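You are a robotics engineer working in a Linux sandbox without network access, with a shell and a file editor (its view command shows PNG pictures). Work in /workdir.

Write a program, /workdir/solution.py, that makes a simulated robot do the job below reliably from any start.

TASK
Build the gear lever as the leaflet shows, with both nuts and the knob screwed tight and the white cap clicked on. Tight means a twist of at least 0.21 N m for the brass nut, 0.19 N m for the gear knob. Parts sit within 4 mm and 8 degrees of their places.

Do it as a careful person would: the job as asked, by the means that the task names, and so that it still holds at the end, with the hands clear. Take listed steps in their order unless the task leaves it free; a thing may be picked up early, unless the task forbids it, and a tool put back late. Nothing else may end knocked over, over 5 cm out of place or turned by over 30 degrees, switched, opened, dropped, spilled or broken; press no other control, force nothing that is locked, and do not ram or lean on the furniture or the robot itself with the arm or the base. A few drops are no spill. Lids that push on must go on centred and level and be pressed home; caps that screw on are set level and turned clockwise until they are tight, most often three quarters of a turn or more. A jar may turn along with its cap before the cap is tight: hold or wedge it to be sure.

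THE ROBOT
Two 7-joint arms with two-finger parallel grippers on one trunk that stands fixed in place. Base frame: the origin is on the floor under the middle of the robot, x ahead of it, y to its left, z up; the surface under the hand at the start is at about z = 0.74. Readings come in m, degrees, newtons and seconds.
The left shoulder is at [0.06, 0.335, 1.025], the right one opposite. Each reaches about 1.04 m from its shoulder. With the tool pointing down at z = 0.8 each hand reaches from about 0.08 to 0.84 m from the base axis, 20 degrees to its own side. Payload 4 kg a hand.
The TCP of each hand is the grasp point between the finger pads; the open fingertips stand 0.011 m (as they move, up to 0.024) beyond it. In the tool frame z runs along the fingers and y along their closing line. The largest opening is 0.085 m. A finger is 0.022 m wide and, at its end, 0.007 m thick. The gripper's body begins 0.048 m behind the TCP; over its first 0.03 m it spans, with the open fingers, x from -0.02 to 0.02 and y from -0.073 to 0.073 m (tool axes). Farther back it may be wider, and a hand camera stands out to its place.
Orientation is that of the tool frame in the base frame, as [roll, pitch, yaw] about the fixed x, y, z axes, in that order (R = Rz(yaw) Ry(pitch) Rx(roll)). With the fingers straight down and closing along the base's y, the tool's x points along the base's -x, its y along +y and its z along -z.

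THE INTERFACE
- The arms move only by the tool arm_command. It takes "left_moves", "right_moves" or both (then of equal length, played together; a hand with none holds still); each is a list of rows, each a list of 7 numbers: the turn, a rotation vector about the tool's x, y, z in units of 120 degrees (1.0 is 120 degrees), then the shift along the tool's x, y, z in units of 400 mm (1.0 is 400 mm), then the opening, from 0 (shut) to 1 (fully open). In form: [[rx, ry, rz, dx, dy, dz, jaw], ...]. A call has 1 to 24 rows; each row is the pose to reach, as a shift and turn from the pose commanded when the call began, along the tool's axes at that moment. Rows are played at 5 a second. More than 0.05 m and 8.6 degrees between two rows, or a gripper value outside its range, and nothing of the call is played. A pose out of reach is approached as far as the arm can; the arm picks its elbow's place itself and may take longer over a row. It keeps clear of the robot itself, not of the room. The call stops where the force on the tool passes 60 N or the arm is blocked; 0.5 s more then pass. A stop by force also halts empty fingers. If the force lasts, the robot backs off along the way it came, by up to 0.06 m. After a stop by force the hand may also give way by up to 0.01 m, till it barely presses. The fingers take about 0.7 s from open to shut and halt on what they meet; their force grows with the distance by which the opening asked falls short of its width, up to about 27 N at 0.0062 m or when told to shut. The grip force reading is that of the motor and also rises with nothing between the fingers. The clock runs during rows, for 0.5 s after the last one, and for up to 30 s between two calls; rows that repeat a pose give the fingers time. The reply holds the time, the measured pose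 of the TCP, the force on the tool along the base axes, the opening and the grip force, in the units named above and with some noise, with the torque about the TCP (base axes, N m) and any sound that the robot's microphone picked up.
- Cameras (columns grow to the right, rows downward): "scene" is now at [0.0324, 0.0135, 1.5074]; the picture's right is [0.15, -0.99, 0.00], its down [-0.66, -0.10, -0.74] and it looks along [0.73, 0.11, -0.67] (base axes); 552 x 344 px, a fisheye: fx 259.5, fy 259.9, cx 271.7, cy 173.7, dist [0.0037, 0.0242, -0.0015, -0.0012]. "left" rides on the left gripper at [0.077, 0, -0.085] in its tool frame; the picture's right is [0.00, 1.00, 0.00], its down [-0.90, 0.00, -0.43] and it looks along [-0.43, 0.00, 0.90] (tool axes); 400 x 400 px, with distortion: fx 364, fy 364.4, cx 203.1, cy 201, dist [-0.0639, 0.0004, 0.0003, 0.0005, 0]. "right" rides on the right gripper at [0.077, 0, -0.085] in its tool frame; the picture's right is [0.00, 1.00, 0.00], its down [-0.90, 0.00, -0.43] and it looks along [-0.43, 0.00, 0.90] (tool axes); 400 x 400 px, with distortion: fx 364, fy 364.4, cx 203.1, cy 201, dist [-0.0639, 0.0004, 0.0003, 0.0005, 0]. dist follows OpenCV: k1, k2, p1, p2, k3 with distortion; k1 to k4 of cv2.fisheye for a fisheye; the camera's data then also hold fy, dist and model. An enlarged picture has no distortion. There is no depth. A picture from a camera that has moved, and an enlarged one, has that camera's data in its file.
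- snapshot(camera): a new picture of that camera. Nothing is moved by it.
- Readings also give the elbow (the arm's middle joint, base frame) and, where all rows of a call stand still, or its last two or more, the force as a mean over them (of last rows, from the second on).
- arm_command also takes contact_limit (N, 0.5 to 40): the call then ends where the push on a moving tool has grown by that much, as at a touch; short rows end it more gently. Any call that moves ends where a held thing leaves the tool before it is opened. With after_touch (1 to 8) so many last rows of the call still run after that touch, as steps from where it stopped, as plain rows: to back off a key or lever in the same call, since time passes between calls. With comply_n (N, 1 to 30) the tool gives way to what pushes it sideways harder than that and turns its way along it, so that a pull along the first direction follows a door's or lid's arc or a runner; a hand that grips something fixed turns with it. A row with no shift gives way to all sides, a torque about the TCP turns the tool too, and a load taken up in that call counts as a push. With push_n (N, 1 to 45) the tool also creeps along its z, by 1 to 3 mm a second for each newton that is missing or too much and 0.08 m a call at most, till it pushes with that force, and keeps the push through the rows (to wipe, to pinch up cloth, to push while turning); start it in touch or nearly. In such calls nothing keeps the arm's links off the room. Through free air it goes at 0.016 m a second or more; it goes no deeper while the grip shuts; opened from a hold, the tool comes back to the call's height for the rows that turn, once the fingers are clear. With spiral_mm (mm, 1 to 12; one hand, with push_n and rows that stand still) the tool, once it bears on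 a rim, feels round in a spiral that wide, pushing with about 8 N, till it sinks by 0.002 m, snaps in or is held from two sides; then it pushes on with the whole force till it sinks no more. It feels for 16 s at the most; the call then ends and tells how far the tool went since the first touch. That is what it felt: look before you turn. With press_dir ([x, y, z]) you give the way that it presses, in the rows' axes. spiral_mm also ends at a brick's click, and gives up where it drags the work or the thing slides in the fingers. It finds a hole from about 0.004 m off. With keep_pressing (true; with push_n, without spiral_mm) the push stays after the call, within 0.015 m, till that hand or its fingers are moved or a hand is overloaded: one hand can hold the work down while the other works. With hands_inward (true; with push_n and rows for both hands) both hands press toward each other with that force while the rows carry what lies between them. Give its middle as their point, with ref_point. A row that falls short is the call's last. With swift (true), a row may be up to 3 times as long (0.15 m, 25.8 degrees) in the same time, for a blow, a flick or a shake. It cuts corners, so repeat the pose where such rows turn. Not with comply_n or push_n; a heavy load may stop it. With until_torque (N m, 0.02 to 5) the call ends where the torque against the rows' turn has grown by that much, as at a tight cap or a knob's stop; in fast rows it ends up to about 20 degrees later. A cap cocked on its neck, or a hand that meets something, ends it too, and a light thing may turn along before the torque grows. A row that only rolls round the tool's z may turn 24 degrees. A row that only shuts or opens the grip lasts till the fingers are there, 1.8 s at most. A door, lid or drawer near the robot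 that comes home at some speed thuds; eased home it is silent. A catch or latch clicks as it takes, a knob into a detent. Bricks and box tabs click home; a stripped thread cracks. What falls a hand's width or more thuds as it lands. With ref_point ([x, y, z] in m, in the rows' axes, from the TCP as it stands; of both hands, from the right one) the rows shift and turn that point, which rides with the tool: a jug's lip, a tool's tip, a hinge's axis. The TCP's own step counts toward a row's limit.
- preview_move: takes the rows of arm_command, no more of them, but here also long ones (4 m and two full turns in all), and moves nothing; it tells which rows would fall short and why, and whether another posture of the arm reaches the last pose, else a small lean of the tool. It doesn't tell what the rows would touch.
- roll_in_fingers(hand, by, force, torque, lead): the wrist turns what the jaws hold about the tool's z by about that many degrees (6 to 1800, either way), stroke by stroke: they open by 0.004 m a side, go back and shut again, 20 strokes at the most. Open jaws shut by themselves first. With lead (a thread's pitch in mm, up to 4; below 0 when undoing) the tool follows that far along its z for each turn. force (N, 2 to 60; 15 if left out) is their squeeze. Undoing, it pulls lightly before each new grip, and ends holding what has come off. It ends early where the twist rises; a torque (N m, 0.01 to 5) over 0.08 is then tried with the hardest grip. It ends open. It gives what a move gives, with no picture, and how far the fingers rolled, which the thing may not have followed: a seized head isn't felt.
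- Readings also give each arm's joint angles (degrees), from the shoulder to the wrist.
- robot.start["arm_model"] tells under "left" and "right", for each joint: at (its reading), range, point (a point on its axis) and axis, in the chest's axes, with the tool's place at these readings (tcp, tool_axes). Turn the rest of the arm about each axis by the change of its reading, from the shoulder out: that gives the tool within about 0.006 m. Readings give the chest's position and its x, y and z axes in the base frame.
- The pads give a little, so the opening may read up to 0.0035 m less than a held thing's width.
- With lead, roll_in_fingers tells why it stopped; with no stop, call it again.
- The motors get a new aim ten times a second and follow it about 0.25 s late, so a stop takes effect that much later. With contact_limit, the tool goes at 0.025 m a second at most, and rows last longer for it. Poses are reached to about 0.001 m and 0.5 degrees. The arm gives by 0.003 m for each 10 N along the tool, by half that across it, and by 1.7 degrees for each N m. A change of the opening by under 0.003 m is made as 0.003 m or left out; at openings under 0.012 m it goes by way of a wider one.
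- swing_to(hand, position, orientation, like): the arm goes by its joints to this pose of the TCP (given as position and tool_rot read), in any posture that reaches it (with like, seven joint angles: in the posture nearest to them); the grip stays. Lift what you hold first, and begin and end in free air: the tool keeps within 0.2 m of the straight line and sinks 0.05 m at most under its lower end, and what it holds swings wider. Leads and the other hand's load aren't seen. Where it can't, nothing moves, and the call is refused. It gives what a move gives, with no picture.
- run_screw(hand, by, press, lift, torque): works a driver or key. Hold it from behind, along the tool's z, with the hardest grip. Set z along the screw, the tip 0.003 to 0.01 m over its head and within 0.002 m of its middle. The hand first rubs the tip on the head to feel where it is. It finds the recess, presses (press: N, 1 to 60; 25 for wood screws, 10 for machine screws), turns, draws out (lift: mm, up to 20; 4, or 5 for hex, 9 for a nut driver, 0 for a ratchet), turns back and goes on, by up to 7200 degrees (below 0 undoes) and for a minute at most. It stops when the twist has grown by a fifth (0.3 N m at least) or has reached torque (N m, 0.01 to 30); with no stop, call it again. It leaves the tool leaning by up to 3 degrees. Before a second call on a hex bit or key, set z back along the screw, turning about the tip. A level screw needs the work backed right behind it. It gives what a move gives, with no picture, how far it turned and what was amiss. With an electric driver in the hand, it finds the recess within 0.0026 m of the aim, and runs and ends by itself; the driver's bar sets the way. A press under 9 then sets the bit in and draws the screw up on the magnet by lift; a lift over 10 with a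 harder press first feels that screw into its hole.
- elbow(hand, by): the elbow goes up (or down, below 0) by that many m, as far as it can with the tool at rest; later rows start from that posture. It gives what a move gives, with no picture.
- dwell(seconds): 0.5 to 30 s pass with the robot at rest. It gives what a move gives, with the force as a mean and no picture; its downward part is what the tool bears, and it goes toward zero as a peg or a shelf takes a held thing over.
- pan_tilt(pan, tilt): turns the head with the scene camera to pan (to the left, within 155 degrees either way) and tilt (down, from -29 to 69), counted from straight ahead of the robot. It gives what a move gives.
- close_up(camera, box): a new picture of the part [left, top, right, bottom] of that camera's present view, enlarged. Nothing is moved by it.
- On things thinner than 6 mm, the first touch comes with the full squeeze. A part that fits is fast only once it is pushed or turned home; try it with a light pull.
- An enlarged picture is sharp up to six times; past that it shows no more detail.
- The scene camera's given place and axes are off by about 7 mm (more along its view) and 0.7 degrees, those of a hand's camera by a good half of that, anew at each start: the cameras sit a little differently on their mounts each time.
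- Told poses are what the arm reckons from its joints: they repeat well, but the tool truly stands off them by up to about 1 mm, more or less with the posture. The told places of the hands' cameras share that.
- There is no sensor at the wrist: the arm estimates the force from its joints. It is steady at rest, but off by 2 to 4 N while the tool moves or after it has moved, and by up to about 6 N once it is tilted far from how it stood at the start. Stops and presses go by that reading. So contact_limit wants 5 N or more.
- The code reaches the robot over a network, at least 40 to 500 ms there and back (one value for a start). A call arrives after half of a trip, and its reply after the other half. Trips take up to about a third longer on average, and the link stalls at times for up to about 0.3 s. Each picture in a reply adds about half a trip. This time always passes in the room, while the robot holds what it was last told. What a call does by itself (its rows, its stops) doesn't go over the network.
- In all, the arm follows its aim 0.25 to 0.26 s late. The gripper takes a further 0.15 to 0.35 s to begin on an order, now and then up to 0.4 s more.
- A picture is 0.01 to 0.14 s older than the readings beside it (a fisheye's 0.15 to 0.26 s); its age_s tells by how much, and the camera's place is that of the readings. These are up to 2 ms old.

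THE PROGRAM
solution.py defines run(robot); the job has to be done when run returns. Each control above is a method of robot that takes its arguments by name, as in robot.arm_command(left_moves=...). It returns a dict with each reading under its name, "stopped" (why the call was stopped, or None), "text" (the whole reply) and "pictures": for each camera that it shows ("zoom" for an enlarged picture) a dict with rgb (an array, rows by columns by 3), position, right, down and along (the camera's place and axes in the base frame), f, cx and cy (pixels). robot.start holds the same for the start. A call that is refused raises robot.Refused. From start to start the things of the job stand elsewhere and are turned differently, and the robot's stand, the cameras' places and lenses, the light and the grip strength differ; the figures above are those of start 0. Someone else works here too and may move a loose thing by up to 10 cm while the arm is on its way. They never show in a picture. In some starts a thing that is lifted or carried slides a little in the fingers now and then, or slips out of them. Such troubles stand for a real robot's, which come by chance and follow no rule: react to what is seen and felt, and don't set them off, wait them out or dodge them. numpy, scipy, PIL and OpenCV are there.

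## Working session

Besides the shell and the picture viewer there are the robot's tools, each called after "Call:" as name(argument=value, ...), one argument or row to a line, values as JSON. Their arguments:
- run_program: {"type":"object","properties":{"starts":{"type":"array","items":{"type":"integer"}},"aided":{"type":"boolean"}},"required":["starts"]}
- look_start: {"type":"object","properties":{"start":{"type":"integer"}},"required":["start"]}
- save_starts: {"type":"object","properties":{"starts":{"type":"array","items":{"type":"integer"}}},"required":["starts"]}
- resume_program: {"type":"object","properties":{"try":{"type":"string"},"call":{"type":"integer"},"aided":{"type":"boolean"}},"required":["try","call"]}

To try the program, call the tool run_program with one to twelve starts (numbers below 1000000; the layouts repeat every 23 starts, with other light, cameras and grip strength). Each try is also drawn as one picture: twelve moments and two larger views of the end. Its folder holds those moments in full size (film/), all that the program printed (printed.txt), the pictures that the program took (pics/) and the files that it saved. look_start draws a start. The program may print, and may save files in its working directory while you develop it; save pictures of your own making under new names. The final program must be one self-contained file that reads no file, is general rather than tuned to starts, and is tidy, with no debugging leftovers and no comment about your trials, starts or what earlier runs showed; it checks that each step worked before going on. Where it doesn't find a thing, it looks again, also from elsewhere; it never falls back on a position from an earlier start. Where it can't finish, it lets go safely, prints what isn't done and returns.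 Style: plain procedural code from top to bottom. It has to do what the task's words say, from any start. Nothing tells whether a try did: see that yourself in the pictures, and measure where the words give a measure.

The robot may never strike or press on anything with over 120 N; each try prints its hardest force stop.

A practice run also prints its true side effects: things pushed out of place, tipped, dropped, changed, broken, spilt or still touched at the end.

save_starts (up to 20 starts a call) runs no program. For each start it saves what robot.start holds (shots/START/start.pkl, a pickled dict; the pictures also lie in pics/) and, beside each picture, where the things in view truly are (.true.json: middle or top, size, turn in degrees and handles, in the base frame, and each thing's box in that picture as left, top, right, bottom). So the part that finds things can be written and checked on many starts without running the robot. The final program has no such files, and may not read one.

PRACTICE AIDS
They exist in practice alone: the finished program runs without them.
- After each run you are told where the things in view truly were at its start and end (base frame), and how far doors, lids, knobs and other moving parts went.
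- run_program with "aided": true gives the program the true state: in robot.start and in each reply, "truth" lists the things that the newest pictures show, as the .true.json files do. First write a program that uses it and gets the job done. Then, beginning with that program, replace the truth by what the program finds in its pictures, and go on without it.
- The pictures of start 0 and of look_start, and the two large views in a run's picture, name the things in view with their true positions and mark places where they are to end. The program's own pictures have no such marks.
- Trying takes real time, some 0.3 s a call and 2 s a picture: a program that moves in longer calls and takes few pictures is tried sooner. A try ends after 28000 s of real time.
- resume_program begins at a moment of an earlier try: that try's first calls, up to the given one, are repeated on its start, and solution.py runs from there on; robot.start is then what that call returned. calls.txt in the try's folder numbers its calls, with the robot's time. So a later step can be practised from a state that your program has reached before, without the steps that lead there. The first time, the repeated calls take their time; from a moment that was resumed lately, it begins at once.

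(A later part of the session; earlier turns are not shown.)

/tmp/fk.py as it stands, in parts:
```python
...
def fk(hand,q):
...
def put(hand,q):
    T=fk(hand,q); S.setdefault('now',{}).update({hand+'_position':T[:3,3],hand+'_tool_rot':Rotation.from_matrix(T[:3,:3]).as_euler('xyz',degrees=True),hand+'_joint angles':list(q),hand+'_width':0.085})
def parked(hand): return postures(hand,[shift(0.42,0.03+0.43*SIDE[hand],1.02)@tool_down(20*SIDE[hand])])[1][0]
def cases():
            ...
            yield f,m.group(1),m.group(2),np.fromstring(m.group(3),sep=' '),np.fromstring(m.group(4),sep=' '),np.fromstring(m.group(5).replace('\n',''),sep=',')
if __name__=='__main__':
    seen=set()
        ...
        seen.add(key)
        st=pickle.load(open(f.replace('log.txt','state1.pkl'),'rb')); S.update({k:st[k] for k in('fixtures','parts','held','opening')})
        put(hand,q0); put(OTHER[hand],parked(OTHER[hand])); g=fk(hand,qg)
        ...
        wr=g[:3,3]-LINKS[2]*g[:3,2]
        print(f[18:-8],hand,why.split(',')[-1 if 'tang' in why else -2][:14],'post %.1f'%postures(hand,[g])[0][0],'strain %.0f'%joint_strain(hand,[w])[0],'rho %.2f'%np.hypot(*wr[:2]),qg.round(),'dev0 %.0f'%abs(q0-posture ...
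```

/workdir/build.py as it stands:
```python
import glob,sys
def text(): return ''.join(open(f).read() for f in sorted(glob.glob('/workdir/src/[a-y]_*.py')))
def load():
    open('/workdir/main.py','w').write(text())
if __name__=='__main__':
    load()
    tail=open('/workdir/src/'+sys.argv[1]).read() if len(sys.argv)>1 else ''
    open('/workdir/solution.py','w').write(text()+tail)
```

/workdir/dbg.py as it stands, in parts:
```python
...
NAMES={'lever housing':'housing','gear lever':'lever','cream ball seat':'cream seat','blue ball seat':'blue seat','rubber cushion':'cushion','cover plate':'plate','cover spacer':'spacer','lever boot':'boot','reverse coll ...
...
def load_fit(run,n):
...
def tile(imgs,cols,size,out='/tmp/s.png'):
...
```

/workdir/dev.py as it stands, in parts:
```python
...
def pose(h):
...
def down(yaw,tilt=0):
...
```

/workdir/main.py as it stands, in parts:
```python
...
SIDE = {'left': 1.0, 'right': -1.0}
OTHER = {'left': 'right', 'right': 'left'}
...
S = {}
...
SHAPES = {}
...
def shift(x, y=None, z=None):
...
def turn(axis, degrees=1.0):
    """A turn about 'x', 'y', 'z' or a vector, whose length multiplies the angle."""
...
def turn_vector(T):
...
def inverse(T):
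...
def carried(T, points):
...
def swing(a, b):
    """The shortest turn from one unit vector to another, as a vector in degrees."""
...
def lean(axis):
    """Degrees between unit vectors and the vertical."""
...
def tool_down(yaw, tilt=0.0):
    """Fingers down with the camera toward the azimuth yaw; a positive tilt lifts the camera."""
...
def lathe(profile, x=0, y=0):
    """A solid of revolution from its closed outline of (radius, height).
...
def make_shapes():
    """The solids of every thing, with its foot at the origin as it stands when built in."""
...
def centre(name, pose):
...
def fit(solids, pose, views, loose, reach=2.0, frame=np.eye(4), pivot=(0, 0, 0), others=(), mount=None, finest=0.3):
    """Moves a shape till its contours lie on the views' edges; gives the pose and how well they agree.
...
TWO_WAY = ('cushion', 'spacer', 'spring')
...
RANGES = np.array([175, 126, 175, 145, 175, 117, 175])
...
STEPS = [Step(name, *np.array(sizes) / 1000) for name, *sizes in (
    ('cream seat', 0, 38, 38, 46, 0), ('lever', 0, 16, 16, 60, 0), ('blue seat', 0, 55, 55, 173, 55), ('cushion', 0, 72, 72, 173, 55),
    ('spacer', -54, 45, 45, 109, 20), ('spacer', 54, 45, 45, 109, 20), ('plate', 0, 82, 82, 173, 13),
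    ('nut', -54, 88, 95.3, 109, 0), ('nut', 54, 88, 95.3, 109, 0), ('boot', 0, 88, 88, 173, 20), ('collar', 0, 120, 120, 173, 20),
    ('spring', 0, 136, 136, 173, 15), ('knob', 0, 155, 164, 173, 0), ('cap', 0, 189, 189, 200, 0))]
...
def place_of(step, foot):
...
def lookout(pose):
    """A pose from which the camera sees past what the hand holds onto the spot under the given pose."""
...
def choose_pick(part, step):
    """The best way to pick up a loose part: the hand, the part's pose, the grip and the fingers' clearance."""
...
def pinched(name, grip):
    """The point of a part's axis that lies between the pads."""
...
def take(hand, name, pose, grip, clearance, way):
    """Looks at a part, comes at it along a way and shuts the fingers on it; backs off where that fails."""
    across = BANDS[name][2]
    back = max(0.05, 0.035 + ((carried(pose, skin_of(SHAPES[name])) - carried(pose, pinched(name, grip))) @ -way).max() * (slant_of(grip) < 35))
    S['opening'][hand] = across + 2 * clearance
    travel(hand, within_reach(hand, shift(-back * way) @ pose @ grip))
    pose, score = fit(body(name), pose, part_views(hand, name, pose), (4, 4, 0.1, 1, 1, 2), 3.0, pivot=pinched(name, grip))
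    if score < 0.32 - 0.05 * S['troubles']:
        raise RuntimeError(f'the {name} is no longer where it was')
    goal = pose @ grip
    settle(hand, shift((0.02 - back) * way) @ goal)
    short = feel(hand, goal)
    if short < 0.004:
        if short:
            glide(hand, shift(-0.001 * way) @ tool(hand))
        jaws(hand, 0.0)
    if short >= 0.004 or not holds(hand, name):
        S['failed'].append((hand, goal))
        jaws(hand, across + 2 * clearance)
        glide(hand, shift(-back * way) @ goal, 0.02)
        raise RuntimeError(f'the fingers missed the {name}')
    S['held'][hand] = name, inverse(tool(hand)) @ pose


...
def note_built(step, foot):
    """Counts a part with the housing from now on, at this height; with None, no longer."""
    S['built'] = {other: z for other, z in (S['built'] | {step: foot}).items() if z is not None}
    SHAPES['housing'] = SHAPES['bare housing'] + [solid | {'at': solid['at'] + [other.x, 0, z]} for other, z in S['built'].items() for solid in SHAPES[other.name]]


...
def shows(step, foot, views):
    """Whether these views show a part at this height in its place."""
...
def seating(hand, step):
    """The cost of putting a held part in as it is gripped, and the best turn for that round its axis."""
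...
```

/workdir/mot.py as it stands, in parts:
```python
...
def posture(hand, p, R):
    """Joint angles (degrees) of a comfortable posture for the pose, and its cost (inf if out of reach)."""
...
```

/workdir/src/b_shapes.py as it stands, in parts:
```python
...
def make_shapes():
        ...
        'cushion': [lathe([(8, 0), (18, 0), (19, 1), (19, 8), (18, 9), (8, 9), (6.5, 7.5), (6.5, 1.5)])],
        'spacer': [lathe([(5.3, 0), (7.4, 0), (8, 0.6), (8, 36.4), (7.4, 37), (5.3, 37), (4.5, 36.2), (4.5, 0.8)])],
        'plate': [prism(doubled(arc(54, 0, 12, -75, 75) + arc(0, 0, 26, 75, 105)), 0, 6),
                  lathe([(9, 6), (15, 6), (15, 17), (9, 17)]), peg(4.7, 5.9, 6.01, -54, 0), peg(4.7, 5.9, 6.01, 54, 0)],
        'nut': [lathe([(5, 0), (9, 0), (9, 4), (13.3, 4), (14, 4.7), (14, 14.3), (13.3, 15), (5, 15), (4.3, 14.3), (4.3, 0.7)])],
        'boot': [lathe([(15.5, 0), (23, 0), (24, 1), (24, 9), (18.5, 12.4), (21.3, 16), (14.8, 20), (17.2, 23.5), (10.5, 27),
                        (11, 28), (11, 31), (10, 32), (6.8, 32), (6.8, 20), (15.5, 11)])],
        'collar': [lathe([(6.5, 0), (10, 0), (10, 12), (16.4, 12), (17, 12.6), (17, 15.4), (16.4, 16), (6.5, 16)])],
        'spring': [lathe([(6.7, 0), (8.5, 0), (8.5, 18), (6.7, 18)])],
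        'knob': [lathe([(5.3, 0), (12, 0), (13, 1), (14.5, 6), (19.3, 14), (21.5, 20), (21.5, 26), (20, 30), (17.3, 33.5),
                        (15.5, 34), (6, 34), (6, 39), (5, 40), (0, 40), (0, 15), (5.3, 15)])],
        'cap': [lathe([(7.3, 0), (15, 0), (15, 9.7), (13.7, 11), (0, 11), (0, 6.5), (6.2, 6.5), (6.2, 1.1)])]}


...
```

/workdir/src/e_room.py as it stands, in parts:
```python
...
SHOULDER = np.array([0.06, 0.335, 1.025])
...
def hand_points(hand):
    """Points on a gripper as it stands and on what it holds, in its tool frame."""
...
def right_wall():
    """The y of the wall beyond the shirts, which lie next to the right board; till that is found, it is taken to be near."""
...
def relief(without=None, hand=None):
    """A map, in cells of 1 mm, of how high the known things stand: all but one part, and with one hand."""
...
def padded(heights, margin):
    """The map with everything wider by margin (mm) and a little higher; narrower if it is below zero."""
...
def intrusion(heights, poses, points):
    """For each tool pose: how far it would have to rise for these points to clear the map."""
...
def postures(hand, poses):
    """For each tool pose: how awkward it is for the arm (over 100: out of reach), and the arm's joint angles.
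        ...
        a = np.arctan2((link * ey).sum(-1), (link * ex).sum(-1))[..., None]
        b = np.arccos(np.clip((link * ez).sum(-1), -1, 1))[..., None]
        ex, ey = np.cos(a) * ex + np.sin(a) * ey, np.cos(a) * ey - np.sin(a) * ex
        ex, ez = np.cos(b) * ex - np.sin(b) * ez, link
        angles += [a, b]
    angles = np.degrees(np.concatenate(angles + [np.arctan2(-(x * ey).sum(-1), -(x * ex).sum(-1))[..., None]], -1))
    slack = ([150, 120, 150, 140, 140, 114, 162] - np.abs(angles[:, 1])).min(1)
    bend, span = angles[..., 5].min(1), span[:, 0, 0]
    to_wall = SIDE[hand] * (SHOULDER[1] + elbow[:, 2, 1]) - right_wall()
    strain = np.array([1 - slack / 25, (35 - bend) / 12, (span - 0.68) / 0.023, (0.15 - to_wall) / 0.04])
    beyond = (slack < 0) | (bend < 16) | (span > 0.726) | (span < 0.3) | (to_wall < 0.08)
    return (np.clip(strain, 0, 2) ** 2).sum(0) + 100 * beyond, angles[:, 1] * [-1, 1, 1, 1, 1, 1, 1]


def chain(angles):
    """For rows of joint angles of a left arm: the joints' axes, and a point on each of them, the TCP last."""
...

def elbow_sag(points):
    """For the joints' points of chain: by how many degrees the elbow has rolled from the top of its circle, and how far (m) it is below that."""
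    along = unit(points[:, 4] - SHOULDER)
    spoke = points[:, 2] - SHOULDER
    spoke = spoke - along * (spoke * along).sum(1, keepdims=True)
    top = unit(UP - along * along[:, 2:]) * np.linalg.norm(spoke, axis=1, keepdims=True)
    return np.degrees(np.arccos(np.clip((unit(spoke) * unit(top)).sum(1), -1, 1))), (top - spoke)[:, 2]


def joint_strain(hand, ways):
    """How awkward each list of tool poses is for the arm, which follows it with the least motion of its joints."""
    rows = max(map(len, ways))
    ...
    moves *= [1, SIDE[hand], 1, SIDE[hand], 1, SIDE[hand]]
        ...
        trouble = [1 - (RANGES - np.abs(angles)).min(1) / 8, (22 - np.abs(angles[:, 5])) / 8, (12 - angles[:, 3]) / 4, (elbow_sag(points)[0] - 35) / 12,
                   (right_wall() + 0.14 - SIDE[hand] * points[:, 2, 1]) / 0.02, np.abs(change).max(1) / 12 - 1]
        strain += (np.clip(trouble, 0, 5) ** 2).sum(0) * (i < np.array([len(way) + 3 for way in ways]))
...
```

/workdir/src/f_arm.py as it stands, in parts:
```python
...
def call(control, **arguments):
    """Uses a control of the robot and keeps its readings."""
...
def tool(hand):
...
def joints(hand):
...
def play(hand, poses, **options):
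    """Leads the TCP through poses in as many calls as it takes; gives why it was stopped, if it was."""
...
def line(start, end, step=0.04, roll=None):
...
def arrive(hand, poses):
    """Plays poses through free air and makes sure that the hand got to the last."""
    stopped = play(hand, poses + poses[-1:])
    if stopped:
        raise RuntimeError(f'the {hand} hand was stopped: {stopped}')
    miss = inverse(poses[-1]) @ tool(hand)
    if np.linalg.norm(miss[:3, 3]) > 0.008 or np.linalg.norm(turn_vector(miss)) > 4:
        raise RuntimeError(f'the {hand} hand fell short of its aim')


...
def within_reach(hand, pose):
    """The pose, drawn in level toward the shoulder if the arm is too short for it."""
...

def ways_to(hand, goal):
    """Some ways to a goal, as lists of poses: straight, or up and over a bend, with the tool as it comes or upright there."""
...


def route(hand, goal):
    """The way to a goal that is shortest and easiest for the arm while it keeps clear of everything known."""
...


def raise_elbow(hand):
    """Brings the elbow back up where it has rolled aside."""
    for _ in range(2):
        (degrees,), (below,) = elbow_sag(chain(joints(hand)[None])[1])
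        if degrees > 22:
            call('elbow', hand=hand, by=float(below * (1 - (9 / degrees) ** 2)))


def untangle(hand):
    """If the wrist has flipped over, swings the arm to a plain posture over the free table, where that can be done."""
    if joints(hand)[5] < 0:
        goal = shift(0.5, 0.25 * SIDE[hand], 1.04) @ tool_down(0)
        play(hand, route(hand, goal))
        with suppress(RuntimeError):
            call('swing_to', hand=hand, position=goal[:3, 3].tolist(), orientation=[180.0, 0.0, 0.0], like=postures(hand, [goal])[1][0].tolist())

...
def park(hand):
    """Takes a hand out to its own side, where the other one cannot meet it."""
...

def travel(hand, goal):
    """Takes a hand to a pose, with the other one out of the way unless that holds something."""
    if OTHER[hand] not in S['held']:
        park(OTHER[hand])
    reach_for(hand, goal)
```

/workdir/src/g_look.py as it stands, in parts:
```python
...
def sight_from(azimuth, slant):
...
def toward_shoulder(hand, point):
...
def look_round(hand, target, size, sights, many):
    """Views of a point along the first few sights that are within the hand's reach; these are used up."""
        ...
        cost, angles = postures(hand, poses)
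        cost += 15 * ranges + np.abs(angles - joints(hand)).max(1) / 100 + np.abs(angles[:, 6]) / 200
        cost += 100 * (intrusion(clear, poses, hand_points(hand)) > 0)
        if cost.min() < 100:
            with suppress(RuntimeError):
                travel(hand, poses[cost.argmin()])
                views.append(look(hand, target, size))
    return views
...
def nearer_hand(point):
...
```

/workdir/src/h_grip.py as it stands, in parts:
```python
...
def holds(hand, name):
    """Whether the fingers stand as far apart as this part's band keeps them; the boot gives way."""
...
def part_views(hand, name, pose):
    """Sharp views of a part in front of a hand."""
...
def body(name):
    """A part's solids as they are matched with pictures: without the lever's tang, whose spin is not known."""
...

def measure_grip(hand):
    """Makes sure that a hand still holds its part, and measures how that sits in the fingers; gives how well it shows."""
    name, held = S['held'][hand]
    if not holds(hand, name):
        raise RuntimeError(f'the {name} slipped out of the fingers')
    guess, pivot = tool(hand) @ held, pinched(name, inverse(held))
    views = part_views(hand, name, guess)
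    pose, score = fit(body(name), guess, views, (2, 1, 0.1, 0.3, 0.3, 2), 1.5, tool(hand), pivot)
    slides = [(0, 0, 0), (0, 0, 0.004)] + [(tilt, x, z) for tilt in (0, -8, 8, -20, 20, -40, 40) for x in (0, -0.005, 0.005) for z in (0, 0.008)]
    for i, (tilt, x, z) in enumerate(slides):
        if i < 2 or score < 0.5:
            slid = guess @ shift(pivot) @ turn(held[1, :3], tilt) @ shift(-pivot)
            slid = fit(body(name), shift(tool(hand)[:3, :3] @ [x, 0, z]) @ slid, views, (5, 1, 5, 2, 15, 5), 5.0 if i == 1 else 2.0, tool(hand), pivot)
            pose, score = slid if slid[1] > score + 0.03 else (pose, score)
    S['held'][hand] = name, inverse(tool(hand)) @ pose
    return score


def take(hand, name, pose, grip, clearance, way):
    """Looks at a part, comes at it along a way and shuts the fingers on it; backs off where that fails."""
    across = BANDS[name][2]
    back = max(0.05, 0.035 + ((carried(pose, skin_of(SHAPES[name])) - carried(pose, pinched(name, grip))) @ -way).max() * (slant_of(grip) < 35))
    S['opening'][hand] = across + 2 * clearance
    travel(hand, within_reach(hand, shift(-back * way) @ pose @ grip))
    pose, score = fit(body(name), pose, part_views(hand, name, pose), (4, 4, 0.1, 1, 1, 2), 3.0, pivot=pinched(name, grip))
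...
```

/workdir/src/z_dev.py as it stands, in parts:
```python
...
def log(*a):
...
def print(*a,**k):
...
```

```bash
cd /workdir; python3 - <<'E'
import re
def sub(f,a,b):
    s=open('src/'+f).read(); assert s.count(a)==1,(f,a[:50],s.count(a)); open('src/'+f,'w').write(s.replace(a,b))
sub('e_room.py','''    to_wall = SIDE[hand] * (SHOULDER[1] + elbow[:, 2, 1]) - right_wall()
    strain = np.array([1 - slack / 25, (35 - bend) / 12, (span - 0.68) / 0.023, (0.15 - to_wall) / 0.04])
    beyond = (slack < 0) | (bend < 16) | (span > 0.726) | (span < 0.3) | (to_wall < 0.08)
''','''    to_wall = SIDE[hand] * (SHOULDER[1] + elbow[:, 2, 1]) - right_wall()
    to_trunk = np.linalg.norm((SHOULDER + reach)[:, 0, :2], axis=1)
    strain = np.array([1 - slack / 25, (35 - bend) / 12, (span - 0.68) / 0.023, (0.15 - to_wall) / 0.04, (0.4 - to_trunk) / 0.05])
    beyond = (slack < 0) | (bend < 16) | (span > 0.726) | (span < 0.3) | (to_wall < 0.08) | (to_trunk < 0.31)
''')
sub('e_room.py','''def elbow_sag(points):''','''def tool_poses(hand, angles):
    """The tool's pose for rows of joint angles."""
    axes, points = (v * [1, SIDE[hand], 1] for v in chain(angles))
    z, hinge, roll = axes[:, 6], SIDE[hand] * axes[:, 5], SIDE[hand] * np.radians(angles[:, 6:])
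    y = np.sin(roll) * np.cross(hinge, z) - np.cos(roll) * hinge
    poses = np.tile(np.eye(4), (len(angles), 1, 1))
    poses[:, :3] = np.stack([np.cross(y, z), y, z, points[:, 6]], 2)
    return poses


def elbow_sag(points):''')
sub('e_room.py','''(right_wall() + 0.14 - SIDE[hand] * points[:, 2, 1]) / 0.02, np.abs(change).max(1) / 12 - 1]''',
'''(right_wall() + 0.14 - SIDE[hand] * points[:, 2, 1]) / 0.02, (0.33 - np.hypot(*points[:, 4, :2].T)) / 0.03,
                   np.abs(change).max(1) / 12 - 1]''')
s=open('src/f_arm.py').read()
i=s.index('def ways_to'); j=s.index('def park')
open('/tmp/old_ways.py','w').write(s[i:s.index('def route')].replace('def ways_to','def old_ways_to'))
s=s[:i]+'''def by_joints(hand, stations):
    """Tool poses from one station to the next, along which the arm's joints go evenly from posture to posture."""
    here, *angles = postures(hand, [tool(hand)] + stations)[1]
    angles[0] = joints(hand) + (angles[0] - here + 180) % 360 - 180
    poses = stations[:1]
    for first, last, station in zip(angles, angles[1:], stations[1:]):
        poses += [*tool_poses(hand, np.linspace(first, last, 2 + int(np.abs(last - first).max() / 25)))[1:-1], station]
    return [pose for a, b in zip(poses, poses[1:]) for pose in line(a, b)]


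def home(hand):
    return shift(0.5, 0.25 * SIDE[hand], 1.04) @ tool_down(0)


def ways_to(hand, goal):
    """Some ways to a goal, as lists of poses: up, then straight or by the joints or by way of home, and down."""
    start, ways = tool(hand), []
    for least in (0.0, *(max(start[2, 3], goal[2, 3]) + np.array([0, 0.04, 0.08, 0.13, 0.2]))):
        first, last = (within_reach(hand, shift(0, 0, least - pose[2, 3]) @ pose) if least > pose[2, 3] else pose for pose in (start, goal))
        across = line(first, last), by_joints(hand, [first, last]), by_joints(hand, [first, home(hand), last])
        ways += [line(start, first)[first is start:] + middle + line(last, goal)[last is goal:] for middle in across]
    return ways


def route(hand, goal):
    """The way to a goal that is shortest and easiest for the arm while it keeps clear of everything known, after its trouble."""
    ways, points, heights = ways_to(hand, goal), hand_points(hand), relief(hand=OTHER[hand])
    near, far = padded(heights, 4), padded(heights, 18)
    best = np.inf, 0.0, None
    for trouble, poses in sorted(zip(joint_strain(hand, ways), ways), key=lambda way: way[0] + len(way[1])):
        if trouble + len(poses) < best[0]:
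            dense = np.r_[poses, (np.array([tool(hand)] + poses[:-1]) + poses) / 2]
            trouble += 200 * (intrusion(near, dense, points) > 0).sum()
            best = min(best, (trouble + len(poses) + 6 * (intrusion(far, dense, points) > 0).sum(), trouble, poses), key=lambda way: way[0])
    return best[1:]


def raise_elbow(hand):
    """Brings the elbow back up where it has rolled aside."""
    for _ in range(2):
        (degrees,), (below,) = elbow_sag(chain(joints(hand)[None])[1])
        if degrees > 22:
            call('elbow', hand=hand, by=min(0.35, float(below * (1 - (9 / degrees) ** 2))))


def untangle(hand):
    """If the arm has come into an odd posture, takes it home; where it is still odd there, it swings to a plain one."""
    for swinging in (False, True):
        plain = postures(hand, [tool(hand), home(hand)])[1]
        if np.abs((joints(hand) - plain[0] + 180) % 360 - 180).max() < 70:
            return
        if not swinging:
            play(hand, route(hand, home(hand))[1])
        elif tool(hand)[2, 3] > 0.95:
            with suppress(RuntimeError):
                call('swing_to', hand=hand, position=home(hand)[:3, 3].tolist(), orientation=[180.0, 0.0, 0.0], like=plain[1].tolist())


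def reach_for(hand, goal):
    raise_elbow(hand)
    untangle(hand)
    arrive(hand, route(hand, goal)[1])
    raise_elbow(hand)


'''+s[j:]
open('src/f_arm.py','w').write(s)
sub('f_arm.py','''    stopped = play(hand, poses + poses[-1:])
    if stopped:
        raise RuntimeError(f'the {hand} hand was stopped: {stopped}')
    miss = inverse(poses[-1]) @ tool(hand)
    if np.linalg.norm(miss[:3, 3]) > 0.008 or np.linalg.norm(turn_vector(miss)) > 4:
        raise RuntimeError(f'the {hand} hand fell short of its aim')
''','''    for _ in range(2):
        stopped = play(hand, poses + poses[-1:])
        if stopped:
            raise RuntimeError(f'the {hand} hand was stopped: {stopped}')
        miss = inverse(poses[-1]) @ tool(hand)
        off = max(np.linalg.norm(miss[:3, 3]) / 0.008, np.linalg.norm(turn_vector(miss)) / 4)
        if off < 1:
            return
        if off > 5:
            break
        poses = line(tool(hand), poses[-1], 0.02)
    raise RuntimeError(f'the {hand} hand fell short of its aim')
''')
E
cat > /tmp/fk2.py <<'E'
exec(open('/tmp/fk.py').read().split("if __name__")[0])
exec(open('/tmp/old_ways.py').read(),main.__dict__)
new=main.ways_to; old=main.old_ways_to
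q=np.array([[20,50,-10,60,30,70,40.]])
S['fixtures']={}
print([np.abs(tool_poses(h,q)[0]-fk(h,q[0])).max() for h in SIDE])
seen=set()
for f,hand,why,q0,q1,qg in cases():
    key=(f,tuple((qg/10).round()))
    if key in seen or abs(q0-q1).max()<1: continue
    seen.add(key)
    st=pickle.load(open(f.replace('log.txt','state1.pkl'),'rb')); S.update({k:st[k] for k in('fixtures','parts','held','opening')})
    put(hand,q0); put(OTHER[hand],parked(OTHER[hand])); g=fk(hand,qg)
    if postures(hand,[g])[0][0]>100: continue
    o=[]
    for w in (old,new):
        main.ways_to=w; t=time.time(); r=route(hand,g); o.append('%4.0f/%2d %.2fs'%(r[0],len(r[1]),time.time()-t))
    print(f[18:-8],hand,o,'dev0 %.0f'%abs((q0-postures(hand,[fk(hand,q0)])[1][0]+180)%360-180).max())
E
python3 /tmp/fk2.py
```

```text
[np.float64(1.1102230246251565e-16), np.float64(1.1102230246251565e-16)]
start1 left [' 221/21 0.15s', '   1/62 0.12s'] dev0 10
start1 left [' 150/14 0.10s', ' 148/12 0.11s'] dev0 39
start1 left ['   0/12 0.10s', '   0/12 0.11s'] dev0 12
start1 right [' 252/12 0.11s', '   0/40 0.11s'] dev0 8
start1 left [' 376/18 0.11s', '   0/45 0.11s'] dev0 5
start2 right ['1273/52 0.20s', ' 107/34 0.10s'] dev0 14
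start2 right [' 564/20 0.14s', ' 327/30 0.10s'] dev0 10
start2 right [' 325/47 0.18s', ' 297/16 0.11s'] dev0 15
start2 right ['1301/58 0.21s', '  88/34 0.10s'] dev0 17
start2 right [' 679/30 0.15s', ' 244/22 0.10s'] dev0 38
start2 right ['1133/48 0.20s', ' 188/30 0.09s'] dev0 26
start2 right ['1358/58 0.21s', ' 140/36 0.10s'] dev0 6
start2 right ['1202/55 0.20s', '  81/30 0.09s'] dev0 17
start2 right ['  61/34 0.14s', '  44/37 0.10s'] dev0 5
start2 right [' 436/52 0.18s', ' 343/12 0.13s'] dev0 167
start4 right [' 291/16 0.12s', '   8/35 0.11s'] dev0 15
start4 left ['   1/54 0.20s', '   0/55 0.12s'] dev0 3
start4 left [' 501/26 0.14s', '   3/24 0.10s'] dev0 69
start4 left ['   1/29 0.14s', '   0/35 0.11s'] dev0 25
start4 right [' 323/16 0.12s', '   0/39 0.12s'] dev0 40
start7 right [' 340/16 0.12s', '  13/35 0.11s'] dev0 38
start8 right [' 192/13 0.11s', '  11/41 0.11s'] dev0 13
start8 right ['  49/32 0.13s', '  88/59 0.11s'] dev0 25
start8 left [' 468/28 0.13s', '  13/34 0.12s'] dev0 37
```

```bash
cd /workdir; cat > /tmp/ed.py <<'E'
def sub(f,a,b):
    s=open('/workdir/src/'+f).read(); assert s.count(a)==1,(f,a[:60],s.count(a)); open('/workdir/src/'+f,'w').write(s.replace(a,b))
def swap(f,start,end,new):
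    s=open('/workdir/src/'+f).read(); i=s.index(start); j=s.index(end,i) if end else len(s); open('/workdir/src/'+f,'w').write(s[:i]+new+s[j:])
E
python3 - <<'E'
exec(open('/tmp/ed.py').read())
sub('f_arm.py','''            trouble += 200 * (intrusion(near, dense, points) > 0).sum()
''','''            dense = dense[np.abs(dense - tool(hand))[:, :2].max((1, 2)) > 0.002]
            trouble += 200 * (intrusion(near, dense, points) > 0).sum()
''')
sub('f_arm.py','''def reach_for(hand, goal):
    raise_elbow(hand)
    untangle(hand)
    arrive(hand, route(hand, goal)[1])
''','''def reach_for(hand, goal, tolerated=np.inf):
    raise_elbow(hand)
    untangle(hand)
    trouble, poses = route(hand, goal)
    if trouble > tolerated:
        raise RuntimeError(f'the {hand} hand has no good way')
    arrive(hand, poses)
''')
sub('f_arm.py','def travel(hand, goal):','def travel(hand, goal, tolerated=np.inf):')
sub('f_arm.py','''        park(OTHER[hand])
    reach_for(hand, goal)''','''        park(OTHER[hand])
    reach_for(hand, goal, tolerated)''')
sub('g_look.py','''np.abs(angles - joints(hand)).max(1) / 100 + np.abs(angles[:, 6]) / 200
''','''np.abs(angles - joints(hand)).max(1) / 100 + ((angles[:, [4, 6]] / [100, 160]) ** 2).sum(1)
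''')
sub('g_look.py','''        if cost.min() < 100:
            with suppress(RuntimeError):
                travel(hand, poses[cost.argmin()])
''','''        if cost.min() < 11:
            with suppress(RuntimeError):
                travel(hand, poses[cost.argmin()], 20)
''')
E
cat > /tmp/fk3.py <<'E'
exec(open('/tmp/fk.py').read().split("if __name__")[0])
exec(open('/tmp/old_ways.py').read(),main.__dict__)
if 'old' in sys.argv: main.ways_to=main.old_ways_to
def follow(hand,poses):
    q=joints(hand)[None].astype(float); worst=0
    for P in poses:
        for _ in range(3):
            T=tool_poses(hand,q)[0]; mv=np.r_[(P-T)[:3,3],np.radians(turn_vector(P@inverse(T)))]*[1,SIDE[hand],1,SIDE[hand],1,SIDE[hand]]
            ax,pt=chain(q); J=np.c_[np.cross(ax,pt[:,-1:]-pt),ax][0]; q=np.clip(q+np.degrees(J@np.linalg.solve(J.T@J+1e-4*np.eye(6),mv*(0.6 if _==0 else 1))),-RANGES,RANGES)
    put(hand,q[0]); return np.linalg.norm((tool(hand)-poses[-1])[:3,3])
ST=dict(rows=0,moves=0,short=0,elbow=0,views=0,asked=0,trouble=[],swing=0)
def arrive(hand,poses):
    ST['rows']+=len(poses); ST['moves']+=1; ST['trouble'].append(joint_strain(hand,[poses])[0])
    if follow(hand,poses)>0.008: ST['short']+=1; raise RuntimeError('short')
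def call(control,hand,**a):
    ST[control[:5]]+=1; put(hand,postures(hand,[tool(hand) if control=='elbow' else home(hand)])[1][0])
main.arrive=arrive; main.call=call; main.play=follow; main.look=lambda *a:1
rng=np.random.default_rng(0)
for run in (1,2,4,5,8,10):
    st=pickle.load(open(f'runs/023_start{run}/state1.pkl','rb')); S.update({k:st[k] for k in('fixtures','parts','held','opening')}); S['built']={}; S['failed']=[]; S['troubles']=0
    SHAPES['bare housing']=SHAPES['housing']=make_shapes()['housing']
    for h in SIDE: put(h,parked(h))
    for step in STEPS[2:]:
        part=next((p for p in S['parts'] if p[0]==step.name),None)
        if not part: continue
        target=centre(*part) if rng.random()<0.8 else np.array([0.44,0,0.75]); hand=nearer_hand(target)
        sights=[sight_from(toward_shoulder(hand,target)+a,b) for a,b in ((-65,38),(0,12),(65,38),(0,42),(-30,30),(30,30),(-120,22),(120,22),(-90,20),(90,20),(0,25))]
        ST['views']+=len(look_round(hand,target,0.09,sights,3)); ST['asked']+=3
        try:
            hand,pose,grip,c=choose_pick(part,step); travel(hand,within_reach(hand,shift(0,0,0.05)@pose@grip))
            S['held'][hand]=step.name,inverse(grip); cost,spin=seating(hand,step)
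            if cost<100: travel(hand,within_reach(hand,lookout(place_of(step,step.clear)@spin@grip)))
        except RuntimeError as e: print(run,step.name,e)
        S['held']={}; note_built(step,step.seated)
        if rng.random()<0.3:
            target=centre(step.name,place_of(step,step.seated)); hand=nearer_hand(target)
            sights=[sight_from(toward_shoulder(hand,target)+side,slant) for slant in (50,30) for side in (-50,0,50,-90,90)]
            ST['views']+=len(look_round(hand,target,0.19,sights,3)); ST['asked']+=3
t=np.array(ST.pop('trouble')); print(ST,'trouble>5',(t>5).sum(),'>20',(t>20).sum(),'max',t.max())
E
(timeout 500 python3 /tmp/fk3.py old > /tmp/o1 2>&1 &) ; timeout 500 python3 /tmp/fk3.py; sleep 20; cat /tmp/o1
```

```text
{'rows': 6822, 'moves': 463, 'short': 0, 'elbow': 161, 'views': 278, 'asked': 279, 'swing': 1} trouble>5 5 >20 0 max 14.969165511138979
5 knob short
{'rows': 6742, 'moves': 463, 'short': 1, 'elbow': 160, 'views': 279, 'asked': 279, 'swing': 3} trouble>5 6 >20 1 max 153.33012562253313
```

```bash
cd /workdir; cat > /tmp/sp.py <<'E'
import sys; sys.path.insert(0,'/workdir')
from dbg import *
name=sys.argv[1]
C=[]
for run in sorted(glob.glob('runs/023_start*')):
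    fresh=False
    for l in open(run+'/log.txt'):
        p=l.split()
        if len(p)>4 and p[2]=='take' and p[4]==name: fresh=True
        if len(p)>4 and p[2].startswith('fit') and p[4]==name and (p[3]=='take' or p[3]=='measure_grip' and fresh):
            C.append((run[5:],int(p[2][3:]))); fresh&=p[3]=='take'
def rounded(r0,r1,h,c): return [(r0+c,0),(r1-c,0),(r1,c),(r1,h-c),(r1-c,h),(r0+c,h),(r0,h-c),(r0,c)]
M={'old':SHAPES[name]}
if name=='spring':
    for k,a in dict(a=(6.7,8.5,18,0.55),b=(6.7,8.3,18,0.55),c=(6.8,8.2,17.5,0.5)).items(): M[k]=[lathe(rounded(*a))]
for run,n in C:
    D=load_fit(run,n); T=D['tool']; g=D['pose']
    t=min([t for t in D['truth'] if NAMES.get(t['name'])==name],key=lambda t:np.linalg.norm(t['centre']-T[:3,3]))
    def e(p): return ' '.join('%4.1f'%x for x in (centre(name,p)-t['centre'])@T[:3,:3]*1000)
    o=f'{run} {n} {D["who"][:4]} guess[{e(g)}]'
    for k,m in M.items():
        if D['who']=='take': p,s=fit(m,g,D['views'],(4,4,0.1,1,1,2),3.0); o+=f' | {k} {s:.2f}[{e(p)}]'; continue
        pv=pinched(name,inverse(g)@T)
        p,s=fit(m,g,D['views'],(2,1,0.1,0.3,0.3,2),1.5,T,pv); o+=f' | {k} {s:.2f}[{e(p)}]'
        p,s=fit(m,g,D['views'],(5,1,5,2,15,5),2.0,T,pv); o+=f' {s:.2f}[{e(p)}]'
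    print(o)
E
python3 /tmp/sp.py spring; python3 /tmp/sp.py boot
```

```text
023_start1 150 take guess[ 0.1 -1.1  0.0] | old 0.54[ 0.2 -1.5  0.0] | a 0.65[ 0.6 -1.4  0.0] | b 0.59[ 0.4 -1.5  0.0] | c 0.60[ 0.4 -1.6  0.0]
023_start1 151 meas guess[-0.2 -0.6  0.3] | old 0.31[ 0.0 -0.7  0.3] 0.40[ 0.2 -0.6 -0.2] | a 0.47[ 0.1 -1.4  0.3] 0.45[-0.1 -1.3  0.4] | b 0.47[ 0.2 -1.2  0.3] 0.56[ 0.5 -1.5 -0.3] | c 0.49[ 0.0 -1.4  0.3] 0.55[ 1.6 -1.5 -1.9]
023_start1 167 take guess[-2.6  0.2  0.3] | old 0.41[-3.1  0.4  0.0] | a 0.43[-3.3  0.0 -0.0] | b 0.46[-3.3  0.3 -0.0] | c 0.46[-3.2  0.3  0.0]
023_start1 168 meas guess[-3.4 -1.6 -0.2] | old 0.31[-2.9 -1.0 -0.2] 0.45[-4.3 -0.8  1.1] | a 0.38[-3.0 -1.2 -0.2] 0.48[-4.2 -0.9  1.5] | b 0.35[-3.0 -1.0 -0.2] 0.42[-4.8 -1.0  2.3] | c 0.36[-3.1 -1.0 -0.2] 0.39[-3.6 -1.1  0.7]
023_start1 174 take guess[ 6.6  1.1 -1.8] | old 0.45[ 6.6 -1.1 -3.5] | a 0.41[ 6.6 -1.3 -2.5] | b 0.41[ 6.5 -1.3 -2.5] | c 0.38[ 6.6 -1.2 -2.7]
023_start1 175 meas guess[ 6.6 -1.1 -3.4] | old 0.39[ 6.2 -1.1 -3.4] 0.45[ 6.5 -0.9 -4.4] | a 0.39[ 5.6 -1.3 -3.5] 0.42[ 6.9 -1.3 -5.5] | b 0.48[ 5.7 -1.8 -3.4] 0.47[ 6.3 -1.8 -4.4] | c 0.41[ 6.4 -1.7 -3.4] 0.45[ 6.6 -1.8 -3.8]
023_start1 183 take guess[ 1.2  0.5 -0.3] | old 0.47[-0.5  1.2  0.1] | a 0.41[ 0.9  1.7 -0.2] | b 0.42[ 1.0  1.5 -0.3] | c 0.46[ 1.2  1.4 -0.3]
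023_start1 184 meas guess[-1.1  1.4 -0.0] | old 0.40[-0.9  1.6 -0.0] 0.50[-5.8  0.9  5.9] | a 0.43[-1.5  1.4 -0.0] 0.55[-4.1  1.1  3.3] | b 0.46[-1.5  1.3 -0.0] 0.56[-3.1  1.0  2.0] | c 0.55[-1.9  1.2 -0.0] 0.56[-2.3  1.1  0.6]
023_start1 211 take guess[123.9 -198.2 97.8] | old 0.15[123.0 -196.4 97.9] | a 0.14[123.4 -196.0 98.2] | b 0.15[123.8 -196.3 98.4] | c 0.18[123.4 -196.4 98.2]
023_start1 228 take guess[109.8 -224.4 44.7] | old 0.13[109.2 -224.8 44.2] | a 0.11[109.4 -225.2 44.1] | b 0.12[109.1 -224.9 44.1] | c 0.12[109.8 -225.3 44.2]
023_start1 248 take guess[120.8 -194.9 100.3] | old 0.16[119.3 -193.3 100.0] | a 0.16[119.7 -193.3 100.1] | b 0.17[119.8 -193.4 100.1] | c 0.19[120.1 -193.5 100.3]
023_start1 264 take guess[130.2 -210.1 42.7] | old 0.10[129.2 -209.7 42.4] | a 0.11[129.7 -209.9 42.5] | b 0.12[130.0 -210.1 42.7] | c 0.12[129.8 -210.5 42.3]
023_start1 282 take guess[-176.7 -453.5 -78.7] | old 0.14[-175.5 -454.2 -76.9] | a 0.21[-175.1 -453.7 -76.5] | b 0.21[-175.1 -454.0 -76.5] | c 0.22[-174.7 -453.8 -76.1]
023_start4 189 take guess[ 0.4 -0.8  0.0] | old 0.55[-0.3 -0.9  0.0] | a 0.68[ 0.0 -0.9  0.0] | b 0.66[-0.1 -0.9 -0.0] | c 0.65[ 0.1 -0.8 -0.0]
023_start4 190 meas guess[-0.2 -0.4  0.0] | old 0.44[-0.3 -0.7  0.0] 0.55[-0.6 -0.8  0.4] | a 0.52[-0.4 -0.8  0.0] 0.57[-0.8 -0.7  0.2] | b 0.50[-0.5 -0.8  0.0] 0.57[ 0.7 -0.8 -1.6] | c 0.54[-0.3 -1.2  0.0] 0.63[ 0.6 -1.2 -1.7]
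023_start5 129 take guess[-1.0  0.2  0.0] | old 0.52[-0.1  0.6  0.0] | a 0.63[-0.2  0.5 -0.0] | b 0.60[-0.2  0.6 -0.0] | c 0.56[-0.4  0.4 -0.0]
023_start5 130 meas guess[ 0.2 -0.3  0.4] | old 0.39[-0.5  0.5  0.4] 0.59[-3.3  0.3  5.2] | a 0.44[ 0.4  0.5  0.4] 0.57[-2.1  0.4  3.4] | b 0.50[ 0.4  0.3  0.4] 0.58[-0.8  0.3  1.7] | c 0.56[ 0.0  0.3  0.4] 0.58[-0.0  0.3  0.4]
023_start1 124 take guess[ 0.6  0.9  0.0] | old 0.46[ 0.2  1.0 -0.0]
023_start1 125 meas guess[ 0.2  0.8 -0.6] | old 0.27[-0.3  0.8 -0.6] 0.27[ 0.1  0.6 -1.0]
023_start11 120 take guess[ 0.3 -1.0  0.4] | old 0.53[ 0.4 -0.6  0.3]
023_start11 121 meas guess[ 0.4 -0.9 -0.8] | old 0.24[-0.0 -0.7 -0.8] 0.24[-0.7 -1.1  0.5]
023_start4 162 take guess[ 0.3 -0.7  0.0] | old 0.44[-0.1 -1.1 -0.0]
023_start4 163 meas guess[ 0.3 -0.4 -0.0] | old 0.23[-0.4 -0.5 -0.0] 0.23[-1.9 -0.3  2.5]
023_start5 104 take guess[-1.8 -0.7 -0.5] | old 0.45[-1.6 -0.7 -0.5]
023_start5 105 meas guess[-1.3 -0.7 -0.9] | old 0.30[-1.3 -0.9 -0.9] 0.31[-3.1 -0.7  1.7]
023_start7 119 take guess[-0.1  0.6 -0.0] | old 0.46[ 0.1  0.4 -0.0]
023_start7 120 meas guess[ 0.9 -0.2 -0.2] | old 0.25[ 0.2  0.3 -0.1] 0.27[-0.5  0.1  0.8]
```

```bash
cd /workdir; awk '$1>=1120' runs/023_start1/log.txt | grep -v "elbow\|feel\|^ *-\?[0-9]*\.[0-9]" | sed 's/(array.*//; s/  */ /g; s/; the commanded.*//' | awk '{k=$1 $4; if (k==pk && $4=="measure_grip") {last=$0; next} if (last!="") {print last; last=""} if ($4=="measure_grip") last=$0; else print; pk=k}' | cut -c1-170 | head -60 | tail -52
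```

```text
1134 2128 seating right 8.0
1136 2135 arm_command right {} stopped in row 6 (right hand): the held thing left the tool
1136 2135 ARRIVE the right hand was stopped: stopped in row 6 (right hand): t ['reach_for', 'travel', 'put_in', 'fit_part', 'build_in'] miss [-25 106 12] [ -1. -29. -0.] 
1136 2135 PRINT Trouble: the right hand was stopped: stopped in row 6 (right hand): the held thing left the tool
1145 2155 ARRIVE the right hand fell short of its aim ['reach_for', 'travel', 'look_round', 'in_place', 'fit_part'] miss [-1 -63 30] [-33. 6. 34.] from [ 37.9 26.6 -9.4 1
1151 2168 fit179 in_place housing 0.33 moved [0.1 -0.2 -0.1] [ 0. -0. 0.] err[2.4 0.1] yaw 148.5/-31.0
1151 2168 fit180 shows spring 0.15 moved [1.2 0.4 -1.3] [ 1.2 0.1 -0.3] err[-206.4 262.0 55.6] tilt 1.2/180
1162 2198 fit181 refind spring 0.03 3 views at [816 122 758] moved [1 0 0] err[298.0 -7.1 9.1] tilt 5.4/180
1162 2198 search
1205 2237 stock ['housing', 'second board', 'first board', 'tray', 'leaflet', 'shirts'] [('knob', '[855 -472 761]'), ('cap', '[699 -445 754]'), ('spring', '[517 131 751]'
1216 2283 fit182 refind spring 0.54 3 views at [517 130 749] moved [-0 -1 -2] err[-1.0 0.9 0.0] tilt 0.0/180
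1216 2283 take right spring slant 15 lean 15 tip 10.9 clearance 9
1218 2307 swing_to left {} [] [500.7 249.7 1040.4] [-2.5, 0.1, 1.0]
1223 2318 fit183 take spring 0.51 moved [-2.5 0.8 0.7] [ 0.1 -0.4 -0. ] err[-1.2 1.3 0.3] tilt 0.4/180
1229 2327 took spring w 16.7 28.6 [1.3, 3.5, 1.0]
1231 2328 fit187 measure_grip spring 0.53 moved [-0.8 -0.6 -0.8] [ 0.5 -7.5 -0.4] err[-6.9 0.9 7.2] tilt 7.9/180
1231 2328 seating right 5.0
1234 2334 fit191 measure_grip spring 0.52 moved [-1.5 -0.1 1.1] [ 0.6 -2.4 -0.9] err[-6.3 -0.9 7.5] tilt 5.7/172
1235 2334 fit192 find_housing housing 0.43 moved [1.4 -0.2 -0.2] [-0. -0. -0.1] err[1.0 0.3] yaw 148.6/-31.0
1236 2334 fit193 aim lever 0.57 moved [2.4 -0.7 -0.3] [-0.3 -1.1 0. ] err[0.1 0.3 -0.1] tilt 1.2/1
1242 2344 arm_command right {'contact_limit': 10} stopped in row 6 (right hand): the force on the tool changed by as much as was asked
1243 2362 arm_command right {'push_n': 10, 'spiral_mm': 4} [] [675.7 -121.8 942.1] [2.1, 3.2, 7.7]
1244 2364 arm_command right {'contact_limit': 10} stopped in row 6 (right hand): the force on the tool changed by as much as was asked
1245 2368 arm_command right {'push_n': 10, 'spiral_mm': 4} stopped in row 2 (right hand): it sank and bears again, or is held from two sides
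1246 2370 lowered True foot [5.5 2.4 -1.0] [1.0, 3.7, -2.1]
1249 2373 fit194 shows spring 0.27 moved [-2.6 -0.1 -0.7] [-0. -0.7 -0. ] err[-47.5 6.7 -37.5] tilt 0.7/0
1254 2383 ARRIVE the right hand fell short of its aim ['reach_for', 'travel', 'look_round', 'in_place', 'check'] miss [-1 -63 30] [-33. 6. 34.] from [ 34.2 27. -14.3 125.
1260 2396 fit195 in_place housing 0.33 moved [-0.1 1.1 0.7] [ 0. -0. 0.] err[2.1 -0.3] yaw 148.6/-31.0
1260 2396 fit196 shows spring 0.12 moved [-1.2 0.9 -1.4] [ 0.7 0.1 -0.1] err[-6.0 55.1 -24.6] tilt 0.7/0
1260 2396 PRINT Trouble: the spring does not show in its place.
1266 2411 ARRIVE the right hand fell short of its aim ['reach_for', 'travel', 'look_round', 'in_place', 'fit_part'] miss [-1 -62 30] [-33. 6. 34.] from [ 21.1 30.3 -32.1 
1272 2423 fit197 in_place housing 0.34 moved [0.0 0.3 0.2] [ 0. -0. 0.] err[2.5 -0.3] yaw 148.5/-31.0
1272 2423 fit198 shows spring 0.16 moved [-0.3 1.0 -3.4] [-0.4 -0.3 -0.1] err[-4.9 55.6 -26.3] tilt 0.5/0
1281 2446 fit199 refind spring 0.29 3 views at [838 39 749] moved [1 -0 -4] err[179.3 161.4 -87.7] tilt 81.2/0
1287 2460 fit200 refind spring 0.22 6 views at [835 41 754] moved [-3 1 5] err[175.8 162.5 -82.8] tilt 67.7/0
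1287 2460 search
1328 2494 stock ['housing', 'second board', 'first board', 'tray', 'leaflet', 'shirts'] [('knob', '[857 -472 758]'), ('cap', '[699 -445 756]'), ('spring', '[821 32 746]')
1337 2532 fit201 refind spring 0.27 3 views at [838 40 751] moved [17 8 5] err[178.6 161.9 -85.6] tilt 80.0/0
1343 2545 fit202 refind spring 0.24 6 views at [835 41 755] moved [-3 1 3] err[175.6 162.6 -82.3] tilt 69.2/0
1352 2567 fit203 refind spring 0.16 3 views at [664 -396 759] moved [3 -3 1] err[5.1 -274.3 -77.5] tilt 7.8/0
1366 2598 fit204 refind spring 0.17 6 views at [663 -394 763] moved [-1 3 4] err[3.9 -271.7 -73.7] tilt 16.4/0
1366 2598 search
1408 2636 stock ['housing', 'second board', 'first board', 'tray', 'shirts'] [('knob', '[259 -586 761]'), ('cap', '[696 -445 761]'), ('spring', '[390 -571 752]'), ('sprin
1416 2671 fit205 refind spring 0.11 3 views at [389 -575 753] moved [-1 -4 0] err[-269.9 -453.3 -84.4] tilt 72.0/0
1425 2689 fit206 refind spring 0.13 3 views at [691 118 764] moved [-1 -2 2] err[32.5 240.3 -73.0] tilt 10.4/0
1435 2717 fit207 refind spring 0.23 3 views at [562 -293 758] moved [16 -17 9] err[-97.3 -171.0 -78.6] tilt 77.4/0
1445 2746 fit208 refind spring 0.21 6 views at [545 -280 750] moved [-16 13 -8] err[-113.7 -157.7 -86.9] tilt 68.4/0
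1445 2746 search
1488 2783 stock ['housing', 'second board', 'first board', 'tray', 'leaflet', 'shirts'] [('knob', '[855 -472 760]'), ('cap', '[700 -445 755]'), ('spring', '[837 39 753]')
1496 2823 fit209 refind spring 0.32 3 views at [841 40 755] moved [5 1 1] err[182.4 161.9 -82.3] tilt 87.9/0
1503 2836 fit210 refind spring 0.28 6 views at [835 41 754] moved [-7 1 -1] err[175.5 162.6 -83.3] tilt 66.0/0
1503 2836 take left spring slant 90 lean 28 tip 9.0 clearance 3
```

```bash
cd /workdir; python3 - <<'E'
exec(open('/tmp/ed.py').read())
sub('b_shapes.py',"'spring': [lathe([(6.7, 0), (8.5, 0), (8.5, 18), (6.7, 18)])],","'spring': [lathe([(7.25, 0), (7.75, 0), (8.3, 0.55), (8.3, 17.3), (7.75, 17.8), (7.25, 17.8), (6.7, 17.3), (6.7, 0.55)])],")
swap('h_grip.py','def measure_grip','def take','''def measure_grip(hand):
    """Makes sure that a hand still holds its part, and measures how that sits in the fingers; gives how well it shows.

    The farther it would have slid, the better it has to show there. The boot is too squashed to tell."""
    name, held = S['held'][hand]
    if not holds(hand, name):
        raise RuntimeError(f'the {name} slipped out of the fingers')
    guess, pivot = tool(hand) @ held, pinched(name, inverse(held))
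    views = part_views(hand, name, guess)
    pose, score = fit(body(name), guess, views, (2, 1, 0.1, 0.3, 0.3, 2), 1.5, tool(hand), pivot)
    slides = [(0, 0, 0), (0, 0, 0.004)] + [(tilt, x, z) for tilt in (0, -8, 8, -20, 20, -40, 40) for x in (0, -0.005, 0.005) for z in (0, 0.008)]
    best = score + 0.02
    for i, (tilt, x, z) in enumerate(slides * (name != 'boot')):
        if i < 2 or score < 0.5:
            slid = shift(tool(hand)[:3, :3] @ [x, 0, z]) @ guess @ shift(pivot) @ turn(held[1, :3], tilt) @ shift(-pivot)
            slid, shown = fit(body(name), slid, views, (5, 1, 5, 2, 15, 5), 5.0 if i == 1 else 2.0, tool(hand), pivot)
            doubt = 14 * np.linalg.norm(carried(slid - guess, pivot)) + np.linalg.norm(swing(guess[:3, 2], slid[:3, 2])) / 250
            if shown - doubt > best:
                pose, score, best = slid, shown, shown - doubt
    S['held'][hand] = name, inverse(tool(hand)) @ pose
    return 1.0 if name == 'boot' else score


''')
E
cat > /tmp/mg.py <<'E'
import sys; sys.path.insert(0,'/workdir')
from dbg import *
import collections
R=collections.defaultdict(list)
for run in sorted(glob.glob('runs/02[23]_start*')):
    last=None; fresh=0
    for l in open(run+'/log.txt'):
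        p=l.split()
        if len(p)>4 and p[2]=='took': fresh=1
        if len(p)>4 and p[2].startswith('fit') and p[3]=='measure_grip' and p[0]!=last:
            last=p[0]
            D=load_fit(run[5:],int(p[2][3:])); T=D['tool']; name=D['name']; h=D['views'][0]['hand']
            if name=='nut' and len(R[name])>14: continue
            c=[t for t in D['truth'] if NAMES.get(t['name'])==name]
            if not c: continue
            t=min(c,key=lambda t:np.linalg.norm(t['centre']-T[:3,3]))
            main.tool=lambda h:T; main.holds=lambda *a:True; main.part_views=lambda *a:D['views']
            if fresh: S['held']={h:(name,inverse(T)@D['pose'])}
            elif h not in S.get('held',{}) or S['held'][h][0]!=name: continue
            fresh=0
            sc=measure_grip(h); P=T@S['held'][h][1]
            e=(centre(name,P)-t['centre'])@T[:3,:3]*1000; dt=lean(P[:3,2])-t['tilt']
            if name in TWO_WAY: dt=min(dt,180-lean(P[:3,2])-t['tilt'],key=abs)
            R[name].append([*e,dt,sc])
            if np.abs(e[:2]).max()>2.4 or abs(dt)>4: print(run[5:],p[2],name,e.round(1),'dtilt %.1f score %.2f'%(dt,sc))
for n,v in R.items(): v=np.array(v); print(n,len(v),'rms',np.sqrt((v[:,:4]**2).mean(0)).round(1),'min score %.2f'%v[:,4].min())
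E
python3 /tmp/mg.py
```

```text
022_start3 fit40 cushion [-2.5 -0.7  1.5] dtilt 3.4 score 0.69
023_start1 fit69 spacer [ 2.8  0.8 -0.8] dtilt 2.1 score 0.48
023_start1 fit83 plate [-2.5 -0.7 -0.8] dtilt 1.2 score 0.69
023_start1 fit168 spring [-4.8 -0.6  2.6] dtilt -0.1 score 0.57
023_start1 fit171 spring [-3.3  1.5  2.8] dtilt 0.9 score 0.60
023_start1 fit175 spring [ 6.6 -1.8 -4.8] dtilt 0.3 score 0.48
023_start1 fit184 spring [-2.7  1.   1.5] dtilt -4.2 score 0.56
023_start1 fit188 spring [-1.5 -0.7  1. ] dtilt 4.1 score 0.53
023_start4 fit18 lever [-2.4  0.1  0.4] dtilt 0.5 score 0.51
cream seat 24 rms [0.8 0.8 1.7 0.5] min score 0.55
lever 48 rms [1.2 0.6 0.7 0.4] min score 0.49
blue seat 20 rms [0.8 0.7 0.6 0.4] min score 0.62
cushion 20 rms [1.  0.7 0.6 1.8] min score 0.57
spacer 43 rms [1.1 0.9 0.7 0.6] min score 0.40
plate 20 rms [1.  0.9 0.4 0.9] min score 0.55
nut 15 rms [1.2 0.6 0.7 0.9] min score 0.56
boot 10 rms [0.7 0.8 0.5 1.1] min score 1.00
collar 6 rms [0.6 1.1 0.4 0.8] min score 0.66
spring 15 rms [2.5 1.  1.9 2. ] min score 0.48
knob 4 rms [0.9 0.6 0.4 0.5] min score 0.65
cap 2 rms [0.  0.4 0.2 0.7] min score 0.67
```

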